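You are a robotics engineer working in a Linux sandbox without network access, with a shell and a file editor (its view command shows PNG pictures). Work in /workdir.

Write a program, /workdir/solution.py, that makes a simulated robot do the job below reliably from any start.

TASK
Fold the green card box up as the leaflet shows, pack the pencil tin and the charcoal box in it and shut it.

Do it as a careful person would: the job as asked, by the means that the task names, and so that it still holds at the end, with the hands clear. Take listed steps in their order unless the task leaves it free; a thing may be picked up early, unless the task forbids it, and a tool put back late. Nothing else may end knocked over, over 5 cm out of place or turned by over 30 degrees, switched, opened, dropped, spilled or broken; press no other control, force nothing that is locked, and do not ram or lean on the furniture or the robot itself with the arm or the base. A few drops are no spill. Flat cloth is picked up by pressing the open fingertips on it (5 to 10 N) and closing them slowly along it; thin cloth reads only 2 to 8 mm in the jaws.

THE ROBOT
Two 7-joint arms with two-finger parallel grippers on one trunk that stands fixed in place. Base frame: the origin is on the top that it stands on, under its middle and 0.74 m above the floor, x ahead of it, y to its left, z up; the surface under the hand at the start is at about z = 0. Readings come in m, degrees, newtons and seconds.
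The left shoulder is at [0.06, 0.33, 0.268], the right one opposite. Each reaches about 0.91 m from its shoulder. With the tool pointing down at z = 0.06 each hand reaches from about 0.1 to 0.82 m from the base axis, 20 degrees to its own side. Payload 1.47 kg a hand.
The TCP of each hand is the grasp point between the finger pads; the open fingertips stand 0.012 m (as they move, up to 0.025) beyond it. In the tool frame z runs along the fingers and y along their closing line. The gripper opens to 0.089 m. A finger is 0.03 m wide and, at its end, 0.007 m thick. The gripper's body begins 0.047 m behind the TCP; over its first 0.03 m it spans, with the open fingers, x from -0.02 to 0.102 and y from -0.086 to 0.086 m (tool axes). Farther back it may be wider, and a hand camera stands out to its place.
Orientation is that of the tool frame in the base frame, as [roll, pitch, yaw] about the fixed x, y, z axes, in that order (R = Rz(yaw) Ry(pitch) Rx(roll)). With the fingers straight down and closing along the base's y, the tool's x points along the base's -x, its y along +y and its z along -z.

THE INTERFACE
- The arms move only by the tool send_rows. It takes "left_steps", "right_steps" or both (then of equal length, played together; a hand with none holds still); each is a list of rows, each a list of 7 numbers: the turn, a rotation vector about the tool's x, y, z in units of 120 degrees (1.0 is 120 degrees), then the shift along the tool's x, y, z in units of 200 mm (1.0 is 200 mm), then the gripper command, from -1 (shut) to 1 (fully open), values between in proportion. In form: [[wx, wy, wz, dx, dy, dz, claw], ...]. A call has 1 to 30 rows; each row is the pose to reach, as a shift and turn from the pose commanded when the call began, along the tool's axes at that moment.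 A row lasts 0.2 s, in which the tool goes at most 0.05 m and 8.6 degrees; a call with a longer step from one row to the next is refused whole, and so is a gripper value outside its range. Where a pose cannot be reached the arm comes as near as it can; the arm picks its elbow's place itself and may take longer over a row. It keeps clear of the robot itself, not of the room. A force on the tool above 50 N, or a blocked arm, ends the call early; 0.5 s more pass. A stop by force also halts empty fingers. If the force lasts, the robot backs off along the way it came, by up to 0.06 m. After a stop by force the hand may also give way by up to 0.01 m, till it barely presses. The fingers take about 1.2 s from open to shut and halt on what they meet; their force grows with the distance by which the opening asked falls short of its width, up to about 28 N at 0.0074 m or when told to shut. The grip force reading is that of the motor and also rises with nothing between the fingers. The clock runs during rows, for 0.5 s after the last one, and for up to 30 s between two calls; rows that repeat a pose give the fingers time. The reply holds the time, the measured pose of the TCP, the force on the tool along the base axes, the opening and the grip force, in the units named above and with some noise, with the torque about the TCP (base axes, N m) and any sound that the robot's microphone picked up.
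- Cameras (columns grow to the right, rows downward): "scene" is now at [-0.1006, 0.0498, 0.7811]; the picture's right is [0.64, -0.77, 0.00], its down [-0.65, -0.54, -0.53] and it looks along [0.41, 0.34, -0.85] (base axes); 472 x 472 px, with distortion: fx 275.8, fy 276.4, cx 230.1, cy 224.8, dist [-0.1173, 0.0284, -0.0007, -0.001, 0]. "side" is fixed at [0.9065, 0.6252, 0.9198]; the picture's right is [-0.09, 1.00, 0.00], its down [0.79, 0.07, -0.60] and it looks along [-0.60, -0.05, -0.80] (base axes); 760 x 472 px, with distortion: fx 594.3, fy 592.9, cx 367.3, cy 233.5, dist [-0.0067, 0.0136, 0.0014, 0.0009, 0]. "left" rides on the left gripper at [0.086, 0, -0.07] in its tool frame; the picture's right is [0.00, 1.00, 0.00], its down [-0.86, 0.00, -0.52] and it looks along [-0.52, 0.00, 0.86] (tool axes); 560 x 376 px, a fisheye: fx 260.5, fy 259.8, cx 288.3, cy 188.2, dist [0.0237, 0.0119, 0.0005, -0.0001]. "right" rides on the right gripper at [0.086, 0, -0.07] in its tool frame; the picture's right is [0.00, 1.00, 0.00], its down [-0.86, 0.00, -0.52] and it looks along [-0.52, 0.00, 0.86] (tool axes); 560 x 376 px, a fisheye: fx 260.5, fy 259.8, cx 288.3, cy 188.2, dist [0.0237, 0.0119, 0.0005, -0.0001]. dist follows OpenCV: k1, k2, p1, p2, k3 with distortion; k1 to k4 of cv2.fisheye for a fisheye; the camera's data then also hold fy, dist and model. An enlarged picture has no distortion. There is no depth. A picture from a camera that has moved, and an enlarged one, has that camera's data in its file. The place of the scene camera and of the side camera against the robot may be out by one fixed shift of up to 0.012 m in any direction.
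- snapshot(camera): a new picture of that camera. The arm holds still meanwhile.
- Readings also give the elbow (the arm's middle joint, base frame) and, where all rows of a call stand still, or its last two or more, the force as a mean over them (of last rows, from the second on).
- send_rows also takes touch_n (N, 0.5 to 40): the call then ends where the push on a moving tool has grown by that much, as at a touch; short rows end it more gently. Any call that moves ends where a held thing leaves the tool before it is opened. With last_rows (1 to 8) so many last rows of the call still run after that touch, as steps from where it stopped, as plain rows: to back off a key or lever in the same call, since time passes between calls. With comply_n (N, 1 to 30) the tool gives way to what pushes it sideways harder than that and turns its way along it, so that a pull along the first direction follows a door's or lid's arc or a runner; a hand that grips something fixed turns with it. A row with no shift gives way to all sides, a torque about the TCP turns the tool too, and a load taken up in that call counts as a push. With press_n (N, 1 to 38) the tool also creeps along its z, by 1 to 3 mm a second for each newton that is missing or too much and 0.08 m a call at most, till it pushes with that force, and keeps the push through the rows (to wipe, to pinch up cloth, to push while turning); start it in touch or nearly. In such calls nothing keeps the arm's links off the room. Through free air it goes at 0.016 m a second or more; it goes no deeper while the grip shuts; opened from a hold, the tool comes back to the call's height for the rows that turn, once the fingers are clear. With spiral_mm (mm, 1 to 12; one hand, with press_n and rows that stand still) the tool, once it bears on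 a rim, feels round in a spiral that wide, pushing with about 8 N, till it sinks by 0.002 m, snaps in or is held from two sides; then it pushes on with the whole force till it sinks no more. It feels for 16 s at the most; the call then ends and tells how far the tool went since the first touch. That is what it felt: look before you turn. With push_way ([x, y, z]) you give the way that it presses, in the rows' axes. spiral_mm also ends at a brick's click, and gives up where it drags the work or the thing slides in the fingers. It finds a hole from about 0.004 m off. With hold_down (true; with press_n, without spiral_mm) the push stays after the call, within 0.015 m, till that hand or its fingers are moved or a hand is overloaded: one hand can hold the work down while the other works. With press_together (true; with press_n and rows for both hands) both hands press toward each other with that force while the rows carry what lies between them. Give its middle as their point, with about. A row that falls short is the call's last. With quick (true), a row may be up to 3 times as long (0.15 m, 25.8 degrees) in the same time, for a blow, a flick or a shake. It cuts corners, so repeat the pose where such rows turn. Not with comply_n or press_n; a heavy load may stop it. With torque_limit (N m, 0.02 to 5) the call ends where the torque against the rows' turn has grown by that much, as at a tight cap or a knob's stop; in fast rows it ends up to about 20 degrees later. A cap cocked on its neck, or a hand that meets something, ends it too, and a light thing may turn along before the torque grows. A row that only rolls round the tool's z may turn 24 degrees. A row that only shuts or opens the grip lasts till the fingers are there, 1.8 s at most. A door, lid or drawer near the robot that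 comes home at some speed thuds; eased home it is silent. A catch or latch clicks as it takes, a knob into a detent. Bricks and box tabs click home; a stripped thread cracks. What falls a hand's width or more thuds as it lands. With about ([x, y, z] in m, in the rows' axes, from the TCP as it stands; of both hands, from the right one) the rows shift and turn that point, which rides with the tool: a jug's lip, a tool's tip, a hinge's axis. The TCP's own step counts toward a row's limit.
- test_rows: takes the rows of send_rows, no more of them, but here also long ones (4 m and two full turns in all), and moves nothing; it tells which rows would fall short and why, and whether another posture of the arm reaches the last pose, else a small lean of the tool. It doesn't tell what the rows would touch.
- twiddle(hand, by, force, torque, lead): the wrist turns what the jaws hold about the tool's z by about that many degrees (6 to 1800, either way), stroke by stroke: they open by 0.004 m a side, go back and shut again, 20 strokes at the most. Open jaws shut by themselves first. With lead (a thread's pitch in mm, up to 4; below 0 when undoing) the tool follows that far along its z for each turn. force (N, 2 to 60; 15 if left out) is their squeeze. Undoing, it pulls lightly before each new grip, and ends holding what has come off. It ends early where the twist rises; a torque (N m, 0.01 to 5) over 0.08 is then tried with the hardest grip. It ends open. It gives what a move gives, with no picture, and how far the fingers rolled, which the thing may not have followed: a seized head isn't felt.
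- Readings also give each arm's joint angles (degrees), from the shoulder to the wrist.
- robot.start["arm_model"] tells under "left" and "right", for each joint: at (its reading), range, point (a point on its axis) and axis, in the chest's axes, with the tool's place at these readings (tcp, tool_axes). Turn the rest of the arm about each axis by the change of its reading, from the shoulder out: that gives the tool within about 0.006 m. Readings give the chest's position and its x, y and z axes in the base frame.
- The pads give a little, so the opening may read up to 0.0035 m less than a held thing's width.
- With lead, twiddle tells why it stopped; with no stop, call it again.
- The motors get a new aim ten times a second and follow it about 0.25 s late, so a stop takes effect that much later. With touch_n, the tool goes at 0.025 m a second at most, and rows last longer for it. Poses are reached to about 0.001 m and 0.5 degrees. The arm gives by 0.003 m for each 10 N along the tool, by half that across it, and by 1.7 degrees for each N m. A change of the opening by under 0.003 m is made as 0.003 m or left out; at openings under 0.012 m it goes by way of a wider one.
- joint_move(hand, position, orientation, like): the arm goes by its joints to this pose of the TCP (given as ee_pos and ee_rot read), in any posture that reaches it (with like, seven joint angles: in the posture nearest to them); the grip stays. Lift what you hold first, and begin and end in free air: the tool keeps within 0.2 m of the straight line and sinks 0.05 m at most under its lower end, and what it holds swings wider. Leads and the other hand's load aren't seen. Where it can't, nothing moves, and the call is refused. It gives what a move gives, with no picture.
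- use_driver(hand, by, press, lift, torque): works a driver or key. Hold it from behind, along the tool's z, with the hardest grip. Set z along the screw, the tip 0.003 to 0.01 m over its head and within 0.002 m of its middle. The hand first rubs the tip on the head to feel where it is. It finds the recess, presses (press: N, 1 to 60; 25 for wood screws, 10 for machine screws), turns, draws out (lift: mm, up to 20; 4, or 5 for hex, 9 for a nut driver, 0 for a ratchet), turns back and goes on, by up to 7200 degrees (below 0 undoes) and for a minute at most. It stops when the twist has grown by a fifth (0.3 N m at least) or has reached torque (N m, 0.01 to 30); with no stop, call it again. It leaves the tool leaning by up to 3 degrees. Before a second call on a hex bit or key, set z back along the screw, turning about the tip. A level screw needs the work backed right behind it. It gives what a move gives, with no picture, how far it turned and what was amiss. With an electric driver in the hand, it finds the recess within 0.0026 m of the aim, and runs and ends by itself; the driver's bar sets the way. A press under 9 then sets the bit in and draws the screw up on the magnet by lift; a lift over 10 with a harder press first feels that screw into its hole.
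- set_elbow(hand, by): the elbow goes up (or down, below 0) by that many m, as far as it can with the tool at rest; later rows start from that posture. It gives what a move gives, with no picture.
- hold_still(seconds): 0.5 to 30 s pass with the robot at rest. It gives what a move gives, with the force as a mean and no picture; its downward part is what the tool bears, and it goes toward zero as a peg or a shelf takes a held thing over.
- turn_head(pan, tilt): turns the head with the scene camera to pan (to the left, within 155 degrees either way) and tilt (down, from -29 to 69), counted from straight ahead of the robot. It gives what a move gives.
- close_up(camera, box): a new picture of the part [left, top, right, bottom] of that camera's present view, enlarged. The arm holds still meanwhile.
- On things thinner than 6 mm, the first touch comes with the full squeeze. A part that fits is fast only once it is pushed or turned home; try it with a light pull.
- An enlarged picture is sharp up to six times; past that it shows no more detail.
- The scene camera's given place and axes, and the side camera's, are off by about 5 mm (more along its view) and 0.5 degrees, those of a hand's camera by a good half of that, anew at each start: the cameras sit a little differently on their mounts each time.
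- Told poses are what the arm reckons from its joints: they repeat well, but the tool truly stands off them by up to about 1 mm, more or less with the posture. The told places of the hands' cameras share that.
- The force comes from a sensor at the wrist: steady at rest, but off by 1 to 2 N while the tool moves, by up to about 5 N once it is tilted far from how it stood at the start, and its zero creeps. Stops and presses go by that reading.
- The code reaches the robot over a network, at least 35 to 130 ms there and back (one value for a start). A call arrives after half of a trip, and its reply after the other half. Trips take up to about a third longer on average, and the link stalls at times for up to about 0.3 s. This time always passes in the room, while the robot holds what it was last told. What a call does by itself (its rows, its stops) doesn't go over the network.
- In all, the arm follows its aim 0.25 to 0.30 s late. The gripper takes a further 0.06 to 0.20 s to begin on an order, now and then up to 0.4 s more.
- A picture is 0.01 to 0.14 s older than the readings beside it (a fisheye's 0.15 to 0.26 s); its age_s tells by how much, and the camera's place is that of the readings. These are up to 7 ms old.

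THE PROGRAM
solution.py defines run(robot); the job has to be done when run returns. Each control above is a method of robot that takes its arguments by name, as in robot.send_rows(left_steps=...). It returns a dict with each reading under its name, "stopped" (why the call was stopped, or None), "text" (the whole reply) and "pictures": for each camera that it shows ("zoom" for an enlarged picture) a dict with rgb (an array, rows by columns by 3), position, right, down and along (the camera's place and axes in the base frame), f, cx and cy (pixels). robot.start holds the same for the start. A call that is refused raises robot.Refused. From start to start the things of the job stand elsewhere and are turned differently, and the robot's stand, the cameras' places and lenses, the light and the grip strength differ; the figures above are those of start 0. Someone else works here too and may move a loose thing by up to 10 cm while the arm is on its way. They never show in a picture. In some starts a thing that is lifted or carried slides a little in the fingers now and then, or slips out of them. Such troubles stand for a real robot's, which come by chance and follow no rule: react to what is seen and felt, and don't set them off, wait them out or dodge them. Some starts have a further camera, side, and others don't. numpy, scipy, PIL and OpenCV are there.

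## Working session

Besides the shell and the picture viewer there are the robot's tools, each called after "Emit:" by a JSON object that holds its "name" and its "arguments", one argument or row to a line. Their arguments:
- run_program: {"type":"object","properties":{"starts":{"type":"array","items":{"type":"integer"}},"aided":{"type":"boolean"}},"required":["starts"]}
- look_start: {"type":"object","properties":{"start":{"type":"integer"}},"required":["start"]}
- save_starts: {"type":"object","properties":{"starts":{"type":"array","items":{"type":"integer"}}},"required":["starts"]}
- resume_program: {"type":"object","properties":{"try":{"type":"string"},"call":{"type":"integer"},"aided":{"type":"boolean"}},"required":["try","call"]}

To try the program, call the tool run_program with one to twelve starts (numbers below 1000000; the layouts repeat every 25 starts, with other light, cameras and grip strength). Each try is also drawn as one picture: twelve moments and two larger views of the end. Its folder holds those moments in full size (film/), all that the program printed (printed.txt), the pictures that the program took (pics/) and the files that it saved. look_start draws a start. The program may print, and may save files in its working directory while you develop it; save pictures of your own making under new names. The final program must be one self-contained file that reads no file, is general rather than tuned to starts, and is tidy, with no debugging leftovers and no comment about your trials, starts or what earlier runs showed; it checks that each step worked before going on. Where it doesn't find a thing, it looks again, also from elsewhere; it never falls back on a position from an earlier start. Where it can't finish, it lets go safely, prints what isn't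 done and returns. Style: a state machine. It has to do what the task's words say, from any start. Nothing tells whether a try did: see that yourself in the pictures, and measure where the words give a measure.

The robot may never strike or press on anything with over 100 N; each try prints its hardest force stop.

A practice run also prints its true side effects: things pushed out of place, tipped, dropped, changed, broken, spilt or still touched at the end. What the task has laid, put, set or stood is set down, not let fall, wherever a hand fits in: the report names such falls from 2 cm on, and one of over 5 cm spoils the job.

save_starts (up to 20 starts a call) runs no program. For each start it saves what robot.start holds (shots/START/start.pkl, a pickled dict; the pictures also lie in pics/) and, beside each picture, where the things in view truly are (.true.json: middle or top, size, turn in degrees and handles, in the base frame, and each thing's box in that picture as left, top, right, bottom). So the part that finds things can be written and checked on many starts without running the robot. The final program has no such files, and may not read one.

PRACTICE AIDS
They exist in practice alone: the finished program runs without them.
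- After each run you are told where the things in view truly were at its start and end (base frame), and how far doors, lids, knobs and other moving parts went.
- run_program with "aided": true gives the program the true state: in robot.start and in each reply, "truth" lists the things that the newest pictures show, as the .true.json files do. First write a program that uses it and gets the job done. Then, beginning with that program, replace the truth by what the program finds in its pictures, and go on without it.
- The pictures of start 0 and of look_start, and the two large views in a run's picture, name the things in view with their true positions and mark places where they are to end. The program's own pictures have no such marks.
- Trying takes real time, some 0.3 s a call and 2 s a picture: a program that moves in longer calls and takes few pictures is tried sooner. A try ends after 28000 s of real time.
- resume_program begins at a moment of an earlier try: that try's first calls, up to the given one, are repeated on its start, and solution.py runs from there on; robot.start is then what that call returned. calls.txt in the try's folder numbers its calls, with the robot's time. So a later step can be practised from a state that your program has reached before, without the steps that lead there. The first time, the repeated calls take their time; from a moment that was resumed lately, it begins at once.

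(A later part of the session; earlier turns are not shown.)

Emit:
{"name": "run_program", "arguments": {
  "starts": [204,229,205],
  "aided": true
}}

```text
start 204: the program ran to its end; ended at 147 s after 72 calls; force stops 0; side effects: none; picture: runs/090_start204/film.png
truly, at the start (base frame, m): green card box middle [0.012, -0.157, 0.002], turned -167.0 degrees; pencil tin middle [0.162, 0.143, 0.009], turned 80.0 degrees; green card box inside top [0.013, -0.159, 0.003], turned -167.0 degrees; charcoal box middle [0.026, -0.557, 0.009], turned 13.0 degrees; green card box leaflet middle [0.395, -0.135, 0.133], turned -83.0 degrees; green card box lid flap middle [0.079, -0.453, 0.002], turned to 0.0 degrees (shut 90.0, open 0.0); green card box left side middle [0.121, -0.133, 0.002], turned to 0.0 degrees (shut 90.0, open 0.0); green card box left front ear middle [0.097, -0.028, 0.002], turned to -0.0 degrees (shut 90.0, open 0.0); green card box left back ear middle [0.144, -0.236, 0.002], turned to 0.0 degrees (shut 90.0, open 0.0)
truly, at the end (base frame, m): green card box middle [0.012, -0.157, 0.002], turned -167.0 degrees; pencil tin middle [0.162, 0.143, 0.009], turned 80.0 degrees; green card box inside top [0.013, -0.159, 0.003], turned -167.0 degrees; charcoal box middle [0.026, -0.557, 0.009], turned 13.0 degrees; green card box leaflet middle [0.396, -0.135, 0.133], turned -83.0 degrees; green card box left side middle [0.121, -0.133, 0.002], turned to 0.0 degrees (shut 90.0, open 0.0); green card box lid flap middle [0.079, -0.453, 0.002], turned to 0.0 degrees (shut 90.0, open 0.0); green card box left back ear middle [0.144, -0.236, 0.002], turned to 0.0 degrees (shut 90.0, open 0.0); green card box left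 front ear middle [0.097, -0.028, 0.002], turned to -0.0 degrees (shut 90.0, open 0.0); green card box left lid wing middle [0.157, -0.34, 0.002], turned to 0.0 degrees (shut 90.0, open 0.0)
truly, parts that move: green card box lid flap turns from 90 (shut) to 0 (open) degrees: 0 at the start, 0 to 0 on the way, 0 at the end; green card box left side turns from 90 (shut) to 0 (open) degrees: 0 at the start, 0 to 0 on the way, 0 at the end; green card box left front ear turns from 90 (shut) to 0 (open) degrees: -0 at the start, -0 to -0 on the way, -0 at the end; green card box left back ear turns from 90 (shut) to 0 (open) degrees: 0 at the start, 0 to 0 on the way, 0 at the end; green card box back wall turns from 90 (shut) to 0 (open) degrees: -0 at the start, -0 to -0 on the way, -0 at the end; green card box left lid wing turns from 90 (shut) to 0 (open) degrees: 0 at the start, 0 to 0 on the way, 0 at the end; green card box front wall turns from 90 (shut) to 0 (open) degrees: -0 at the start, -0 to -0 on the way, -0 at the end; green card box wall top turns from 90 (shut) to 0 (open) degrees: -0 at the start, -0 to -0 on the way, -0 at the end
# END missing [] t=147 calls=72 wall=123 cpu=28 leaflet (-3,349,0.0)

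start 229: the program ran to its end; ended at 122 s after 63 calls; force stops 0; side effects: none; picture: runs/090_start229/film.png
truly, at the start (base frame, m): green card box middle [0.012, -0.157, 0.002], turned -167.0 degrees; pencil tin middle [0.162, 0.143, 0.009], turned 80.0 degrees; green card box inside top [0.013, -0.159, 0.003], turned -167.0 degrees; charcoal box middle [0.026, -0.557, 0.009], turned 13.0 degrees; green card box leaflet middle [0.395, -0.135, 0.133], turned -83.0 degrees; green card box left side middle [0.121, -0.133, 0.002], turned to 0.0 degrees (shut 90.0, open 0.0); green card box lid flap middle [0.079, -0.453, 0.002], turned to 0.0 degrees (shut 90.0, open 0.0); green card box left front ear middle [0.097, -0.028, 0.002], turned to -0.0 degrees (shut 90.0, open 0.0); green card box left back ear middle [0.144, -0.236, 0.002], turned to 0.0 degrees (shut 90.0, open 0.0)
truly, at the end (base frame, m): green card box middle [0.012, -0.157, 0.002], turned -167.0 degrees; pencil tin middle [0.162, 0.143, 0.009], turned 80.0 degrees; green card box inside top [0.013, -0.159, 0.003], turned -167.0 degrees; charcoal box middle [0.026, -0.557, 0.009], turned 13.0 degrees; green card box leaflet middle [0.396, -0.137, 0.133], turned -83.0 degrees; green card box left lid wing middle [0.157, -0.34, 0.002], turned to 0.0 degrees (shut 90.0, open 0.0); green card box left side middle [0.121, -0.133, 0.002], turned to 0.0 degrees (shut 90.0, open 0.0); green card box left front ear middle [0.097, -0.028, 0.002], turned to -0.0 degrees (shut 90.0, open 0.0); green card box left back ear middle [0.144, -0.236, 0.002], turned to 0.0 degrees (shut 90.0, open 0.0); green card box lid flap middle [0.079, -0.453, 0.002], turned to 0.0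 degrees (shut 90.0, open 0.0); green card box lid middle [0.058, -0.359, 0.002], turned to 0.0 degrees (shut 90.0, open 0.0); green card box back wall middle [0.036, -0.261, 0.002], turned to -0.0 degrees (shut 90.0, open 0.0)
truly, parts that move: green card box left side turns from 90 (shut) to 0 (open) degrees: 0 at the start, 0 to 0 on the way, 0 at the end; green card box lid flap turns from 90 (shut) to 0 (open) degrees: 0 at the start, 0 to 0 on the way, 0 at the end; green card box left front ear turns from 90 (shut) to 0 (open) degrees: -0 at the start, -0 to -0 on the way, -0 at the end; green card box left back ear turns from 90 (shut) to 0 (open) degrees: 0 at the start, 0 to 0 on the way, 0 at the end; green card box back wall turns from 90 (shut) to 0 (open) degrees: -0 at the start, -0 to -0 on the way, -0 at the end; green card box left lid wing turns from 90 (shut) to 0 (open) degrees: 0 at the start, 0 to 0 on the way, 0 at the end; green card box front wall turns from 90 (shut) to 0 (open) degrees: -0 at the start, -0 to -0 on the way, -0 at the end; green card box wall top turns from 90 (shut) to 0 (open) degrees: -0 at the start, -0 to -0 on the way, -0 at the end
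# END missing [] t=122 calls=63 wall=108 cpu=26 leaflet (2,347,0.0)

start 205: the program ran to its end; ended at 51 s after 34 calls; force stops 0; side effects: none; picture: runs/090_start205/film.png
truly, at the start (base frame, m): green card box middle [0.016, 0.558, 0.002], turned -177.0 degrees; pencil tin middle [0.021, 0.814, 0.009], turned 29.0 degrees; green card box inside top [0.016, 0.556, 0.003], turned -177.0 degrees; charcoal box middle [0.08, 0.156, 0.009], turned -84.0 degrees; green card box leaflet middle [0.363, 0.364, 0.133], turned -80.0 degrees; green card box left back ear middle [0.133, 0.458, 0.002], turned to 0.0 degrees (shut 90.0, open 0.0); green card box left lid wing middle [0.129, 0.353, 0.002], turned to 0.0 degrees (shut 90.0, open 0.0); green card box left side middle [0.127, 0.564, 0.002], turned to 0.0 degrees (shut 90.0, open 0.0); green card box left front ear middle [0.121, 0.671, 0.002], turned to -0.0 degrees (shut 90.0, open 0.0); green card box back wall middle [0.022, 0.451, 0.002], turned to -0.0 degrees (shut 90.0, open 0.0); green card box lid middle [0.028, 0.351, 0.002], turned to 0.0 degrees (shut 90.0, open 0.0)
truly, at the end (base frame, m): green card box middle [0.016, 0.558, 0.002], turned -177.0 degrees; pencil tin middle [0.021, 0.814, 0.009], turned 29.0 degrees; green card box inside top [0.016, 0.556, 0.003], turned -177.0 degrees; charcoal box middle [0.08, 0.156, 0.009], turned -84.0 degrees; green card box leaflet middle [0.363, 0.364, 0.133], turned -80.0 degrees; green card box left lid wing middle [0.129, 0.353, 0.002], turned to 0.0 degrees (shut 90.0, open 0.0); green card box left back ear middle [0.133, 0.458, 0.002], turned to 0.0 degrees (shut 90.0, open 0.0); green card box lid flap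 middle [0.033, 0.254, 0.002], turned to 0.0 degrees (shut 90.0, open 0.0); green card box lid middle [0.028, 0.351, 0.002], turned to 0.0 degrees (shut 90.0, open 0.0); green card box back wall middle [0.022, 0.451, 0.002], turned to -0.0 degrees (shut 90.0, open 0.0); green card box left side middle [0.127, 0.564, 0.002], turned to 0.0 degrees (shut 90.0, open 0.0)
truly, parts that move: green card box left back ear turns from 90 (shut) to 0 (open) degrees: 0 at the start, 0 to 0 on the way, 0 at the end; green card box left lid wing turns from 90 (shut) to 0 (open) degrees: 0 at the start, 0 to 0 on the way, 0 at the end; green card box left side turns from 90 (shut) to 0 (open) degrees: 0 at the start, 0 to 0 on the way, 0 at the end; green card box left front ear turns from 90 (shut) to 0 (open) degrees: -0 at the start, -0 to -0 on the way, -0 at the end; green card box back wall turns from 90 (shut) to 0 (open) degrees: -0 at the start, -0 to -0 on the way, -0 at the end; green card box lid turns from 90 (shut) to 0 (open) degrees: 0 at the start, 0 to 0 on the way, 0 at the end; green card box front wall turns from 90 (shut) to 0 (open) degrees: -0 at the start, -0 to -0 on the way, -0 at the end; green card box wall top turns from 90 (shut) to 0 (open) degrees: -0 at the start, -0 to -0 on the way, -0 at the end
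/workdir/dev.py:54: RuntimeWarning: Mean of empty slice.
  print(f"  {N[0]} trk {''.join((s.hand or 's')[0] for s in shots)} {st(fit.state)} n={fit.found.sum()} f={fit.found.mean():.2f} sd={fit.spreads[:2].max()*1000:.1f},{fit.spreads[2]:.2f}",*[f"{ab(w)}={fit.state[CREASE[w]]:.0f}~{fit.spreads[CREASE[w]]:.1f}{tuple(map(int,fit.count(w)))}" for w in (sol.sets_of(worked)[0][:2] if worked else [])],f"{time.process_time()-t:.0f}s")
  ret = ret.dtype.type(ret / rcount)
# END missing [] t=51 calls=34 wall=51 cpu=14 leaflet (0,0,0.0)
```

```bash
cd /workdir && ls && cat build.sh && cat stub_dev.py && wc -l sol.py src/*.py
```

```text
__pycache__
an_coll.py
build.sh
d_map.py
d_tight.py
d_way.py
dev.py
dev_old.py
ed.py
exp_coll.py
exp_drag.py
exp_sides.py
fake.py
fakes.sh
fit_coll.py
fit_coll2.py
fit_coll3.py
fk.py
geo.py
good_087.py
hh.py
kin.py
kin2.py
lg.sh
lib.py
maps.py
mont.py
offl.py
p_test.py
pics
pr.sh
res.sh
runs
shots
sol.py
solution.py
src
src_ctx10
src_ctx11
src_ctx12
src_ctx13
src_ctx6
src_ctx7
src_ctx8
src_ctx9
start0
steps.py
stub.py
stub_dev.py
stub_res.py
t_bw.py
t_env.py
t_fw.py
t_lf.py
t_res.py
t_side.py
t_st.py
tab.py
v_balls.py
v_ch.py
v_cmp.py
v_col.py
v_col2.py
v_crop.py
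v_it3.py
v_it4.py
v_it5.py
v_itm.py
v_its.py
v_leaf.py
v_lf.py
v_lf2.py
v_lf3.py
v_lf4.py
v_one.py
v_rep.py
v_res.py
v_sur.py
v_thr.py
v_trk.py
x_pinch.py
#!/bin/bash
cat /workdir/src/*.py > /workdir/sol.py
import sys; sys.path.insert(0,'/workdir'); import dev
def run(robot): dev.quiet(robot)
  2419 sol.py
   225 src/10_geometry.py
   187 src/20_room.py
   330 src/30_plan.py
   293 src/40_arms.py
   130 src/50_shot.py
   168 src/52_fit.py
   330 src/55_eyes.py
   528 src/60_skills.py
   228 src/70_job.py
  4838 total
```

```bash
cd /workdir && cat lg.sh && ls runs | tail -30 && cat runs/090_start204/log.txt | cut -c1-220 | head -120
```

```text
#!/bin/bash
# lg.sh run from to : calls of a log; lg.sh run : headlines
if [ -z "$2" ]; then grep '^#' /workdir/runs/$1/log.txt | sed 's/ room=/ r/; s/^# //' | cut -c1-130; else awk -v a=$2 -v b=$3 '{n=($1=="#")?last:$1; last=n; if(n>=a&&n<=b) print}' /workdir/runs/$1/log.txt | sed 's/  */ /g; s/ send / /; s/<crease//; s/\[ /[/g; s/ \]/]/g' | cut -c1-${4:-150}; fi
082_start125
082_start127
082_start130
082_start145
082_start146
082_start147
082_start149
082_start156
082_start163
082_start168
085_start125
086_start125
087_start1000
087_start1002
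087_start1007
088_start201
088_start205
088_start209
088_start210
088_start213
088_start214
088_start216
088_start218
088_start220
088_start221
088_start222
088_start224
090_start204
090_start205
090_start229
  1 t=1 send survey:2216 
  2 t=2 send survey:2216 
  3 t=2 snap survey<survey:1502 
  4 t=2 snap survey<survey:1502 
  5 t=2 snap survey<survey:1502 
  5 trk lr (11,-159,-167.0) n=84 f=1.00 sd=3.6,0.37 0s
  6 t=10 send go<travel:992 l tip=[-175.5   29.   180. ] F=[ 0.4 -0.2 -0.8] w=88.8 
  7 t=13 send go<travel:992 l tip=[-64.9  11.8 104.3] F=[ 0.5  0.2 -0.9] w=88.8 
  8 t=14 set_ go<travel:992 
  9 t=14 snap view<look_at_box:1493 
  9 trk lrl (13,-158,-167.2) n=239 f=0.89 sd=1.3,0.24 0s
  10 t=17 send go<travel:992 l tip=[-58.7 -17.8 216.9] F=[ 0.2 -0.2 -0.3] w=88.8 
  11 t=18 set_ go<travel:992 
  12 t=18 snap view<look_at_box:1493 
  12 trk lrll (13,-158,-167.3) n=401 f=0.93 sd=0.4,0.15 0s
  12 ERR (-1,1,0.0) p(3,-5,2.5) c(-8,-19,2.0)
  13 t=18 snap bare<place_aside:1562 
  14 t=36 send go<travel:992 r tip=[-190.1  599.3  132.1] F=[-0.3  0.4  0.1] w=88.8 
  15 t=36 snap view<bare:1493 
  16 t=39 send go<travel:992 r tip=[-156.4  579.2  220.5] F=[-0.2  0.3 -0.3] w=88.8 
  17 t=39 snap view<bare:1493 
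# aside True est (396,-135,-83.5) true (395,-135,-83.0)
# 17 shift_leaflet (396,-135,-83.5) -> (400,-485,-83.5) true (395,-135,-83.0)
  18 t=42 send go<travel:992 l tip=[-225.2  -66.4  258.4] F=[ 0.5  0.5 -0.6] w=69.9 
  19 t=44 send go<travel:992 l tip=[-355.4 -187.3  317.8] F=[ 0.6  1.  -1.7] w=69.9 el=54 
  20 t=46 set_ go<travel:992 
  21 t=47 send go<travel:992 l tip=[-449.7 -151.   316.4] F=[ 1.   0.3 -1.7] w=69.9 
  22 t=49 send go<travel:992 l tip=[-465.3 -153.1  280. ] F=[ 1.5  0.7 -1.6] w=69.9 
  23 t=52 send slide_leaflet<shift_leaflet:2092 l tip=[-437.4 -110.   239.4] F=[ 1.   0.4 -1.6] w=69.9 
  24 t=55 send slide_leaflet<shift_leaflet:2094 l tip=[-435.2 -106.9  236.9] F=[2.  0.3 0.9] w=2.7 
  25 t=61 send slide_leaflet<shift_leaflet:2095 l tip=[-380.6  149.8  236.9] F=[ 0.5 -1.8  1.1] w=2.7 
  26 t=64 send slide_leaflet<shift_leaflet:2095 l tip=[-362.5  235.3  236.7] F=[ 0.4 -0.9  2. ] w=2.7 el=55 
  27 t=68 send slide_leaflet<shift_leaflet:2099 l tip=[-365.1  230.7  241.1] F=[ 1.1  0.6 -1.9] w=70.5 el=54 
  28 t=69 send slide_leaflet<shift_leaflet:2100 l tip=[-392.6  188.4  278.5] F=[ 1.2  0.8 -2. ] w=70.5 
  29 t=69 snap follow_leaflet<slide_leaflet:1545 
  30 t=72 send go<travel:992 l tip=[-339.6  148.5  306.2] F=[ 1.   0.8 -1.7] w=70.5 
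  31 t=74 send go<travel:992 l tip=[-239.4  279.3  269. ] F=[ 1.1 -0.3 -1.9] w=70.5 
  32 t=74 snap view<look_at_leaflet:1493 
  33 t=74 snap follow_leaflet<slide_leaflet:1550 
# leaflet est (395,-466,-83.5) true (399,-484,-83.0)
  34 t=74 snap watch_leaflet<choose:1554 
# LEAFLET 34 moved (-0,0,0.0) err (-18,-1,-0.5) 
# 34 shift_leaflet (395,-466,-83.5) -> (396,-135,-83.5) true (399,-484,-83.0)
  35 t=78 send go<travel:992 l tip=[-347.8  195.9  301.5] F=[ 0.9  0.8 -2.4] w=70.5 el=41 
  36 t=80 send go<travel:992 l tip=[-381.2  160.8  315.1] F=[ 1.   1.  -1.6] w=69.9 el=48 
  37 t=81 set_ go<travel:992 
  38 t=82 send go<travel:992 l tip=[-395.6  178.2  287.2] F=[ 0.9  0.9 -1.2] w=70.5 el=59 
  39 t=83 set_ go<travel:992 
  40 t=86 send slide_leaflet<shift_leaflet:2092 l tip=[-363.3  207.5  237.5] F=[ 0.8  0.7 -1.6] w=70.5 el=65 
  41 t=90 send slide_leaflet<shift_leaflet:2094 l tip=[-360.3  210.6  232.2] F=[ 0.6  0.8 -1.5] w=3.2 el=65 
  42 t=96 send slide_leaflet<shift_leaflet:2095 l tip=[-413.9  -22.1  232. ] F=[ 1.1  2.  -0.6] w=3.2 
  43 t=97 send slide_leaflet<shift_leaflet:2095 l tip=[-422.4  -58.5  232.1] F=[ 1.   1.6 -1.5] w=3.2 
  44 t=100 send slide_leaflet<shift_leaflet:2099 l tip=[-425.3  -61.3  236.5] F=[ 0.6  0.8 -1.6] w=69.7 
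  45 t=102 send slide_leaflet<shift_leaflet:2100 l tip=[-456.9  -90.3  285.6] F=[ 0.9  1.  -1.9] w=69.7 
  46 t=102 snap follow_leaflet<slide_leaflet:1545 
  47 t=106 send go<travel:992 l tip=[-430.8   72.2  306.7] F=[-0.1 -0.3  0.2] w=69.7 
  48 t=107 hold go<travel:992 l tip=[-430.7   72.2  306.1] F=[-0.3 -0.4 -0.6] w=69.7 
  49 t=107 snap view<look_at_leaflet:1493 
  50 t=112 send go<travel:992 l tip=[-364.6  101.4  309.4] F=[ 0.3 -0.3 -0.9] w=69.7 
  51 t=114 send go<travel:992 l tip=[-339.1  110.5  311.7] F=[ 0.  -0.4 -0.5] w=69.7 
  52 t=115 send go<travel:992 l tip=[-350.2  109.9  254.4] F=[ 0.3 -0.2 -0.3] w=69.7 
  53 t=115 snap view<look_at_leaflet:1493 
  54 t=115 snap follow_leaflet<slide_leaflet:1550 
# leaflet est (400,-209,-83.5) true (399,-208,-83.0)
  55 t=115 snap watch_leaflet<choose:1554 
# LEAFLET 55 moved (-274,34,0.0) err (1,1,-0.5) 
# 55 shift_leaflet (400,-209,-83.5) -> (396,-135,-83.5) true (399,-208,-83.0)
  56 t=119 send go<travel:992 l tip=[-389.1   25.8  313.3] F=[ 0.8  0.7 -1.3] w=69.7 
  57 t=120 send go<travel:992 l tip=[-454.5  -42.6  315.9] F=[ 0.8  0.6 -1.6] w=69.7 
  58 t=122 send go<travel:992 l tip=[-451.6  -81.4  280.3] F=[ 1.8  1.2 -1.2] w=69.7 
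  59 t=125 send slide_leaflet<shift_leaflet:2092 l tip=[-424.   -39.1  239.5] F=[ 1.2  0.4 -1.8] w=69.7 
  60 t=129 send slide_leaflet<shift_leaflet:2094 l tip=[-421.4  -34.5  236.6] F=[ 0.4  0.5 -2. ] w=3.2 
  61 t=132 send slide_leaflet<shift_leaflet:2095 l tip=[-434.6 -106.9  236.4] F=[ 1.8  1.5 -1.7] w=3.2 
  62 t=135 send slide_leaflet<shift_leaflet:2099 l tip=[-437.3 -111.   240. ] F=[ 1.6  1.  -2. ] w=69.9 
  63 t=137 send slide_leaflet<shift_leaflet:2100 l tip=[-464.7 -154.1  279.6] F=[ 1.4  0.8 -2.1] w=69.9 
  64 t=137 snap follow_leaflet<slide_leaflet:1545 
  65 t=140 send go<travel:992 l tip=[-506.5 -127.8  315.8] F=[ 0.8  0.4 -1.8] w=69.9 
  66 t=142 send go<travel:992 l tip=[-333.9  -30.8  312. ] F=[ 0.2 -0.1 -1. ] w=69.9 
  67 t=144 send go<travel:992 l tip=[-356.1   43.3  288. ] F=[ 0.3 -0.4 -1.2] w=69.9 
  68 t=144 snap view<look_at_leaflet:1493 
  69 t=144 snap follow_leaflet<slide_leaflet:1550 
# leaflet est (398,-137,-83.0) true (396,-135,-83.0)
  70 t=144 snap watch_leaflet<choose:1554 
# LEAFLET 70 moved (-347,40,0.0) err (2,2,-0.0) 
  71 t=146 send let_go<finish:2398 l tip=[-355.2   44.   288. ] F=[ 0.7 -0.3 -1. ] w=69.9 
  72 t=147 send let_go<finish:2398 r tip=[-155.8  578.5  220.9] F=[-0.3  0.2  0.2] w=88.8 
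# END missing [] t=147 calls=72 wall=123 cpu=28 leaflet (-3,349,0.0)
```

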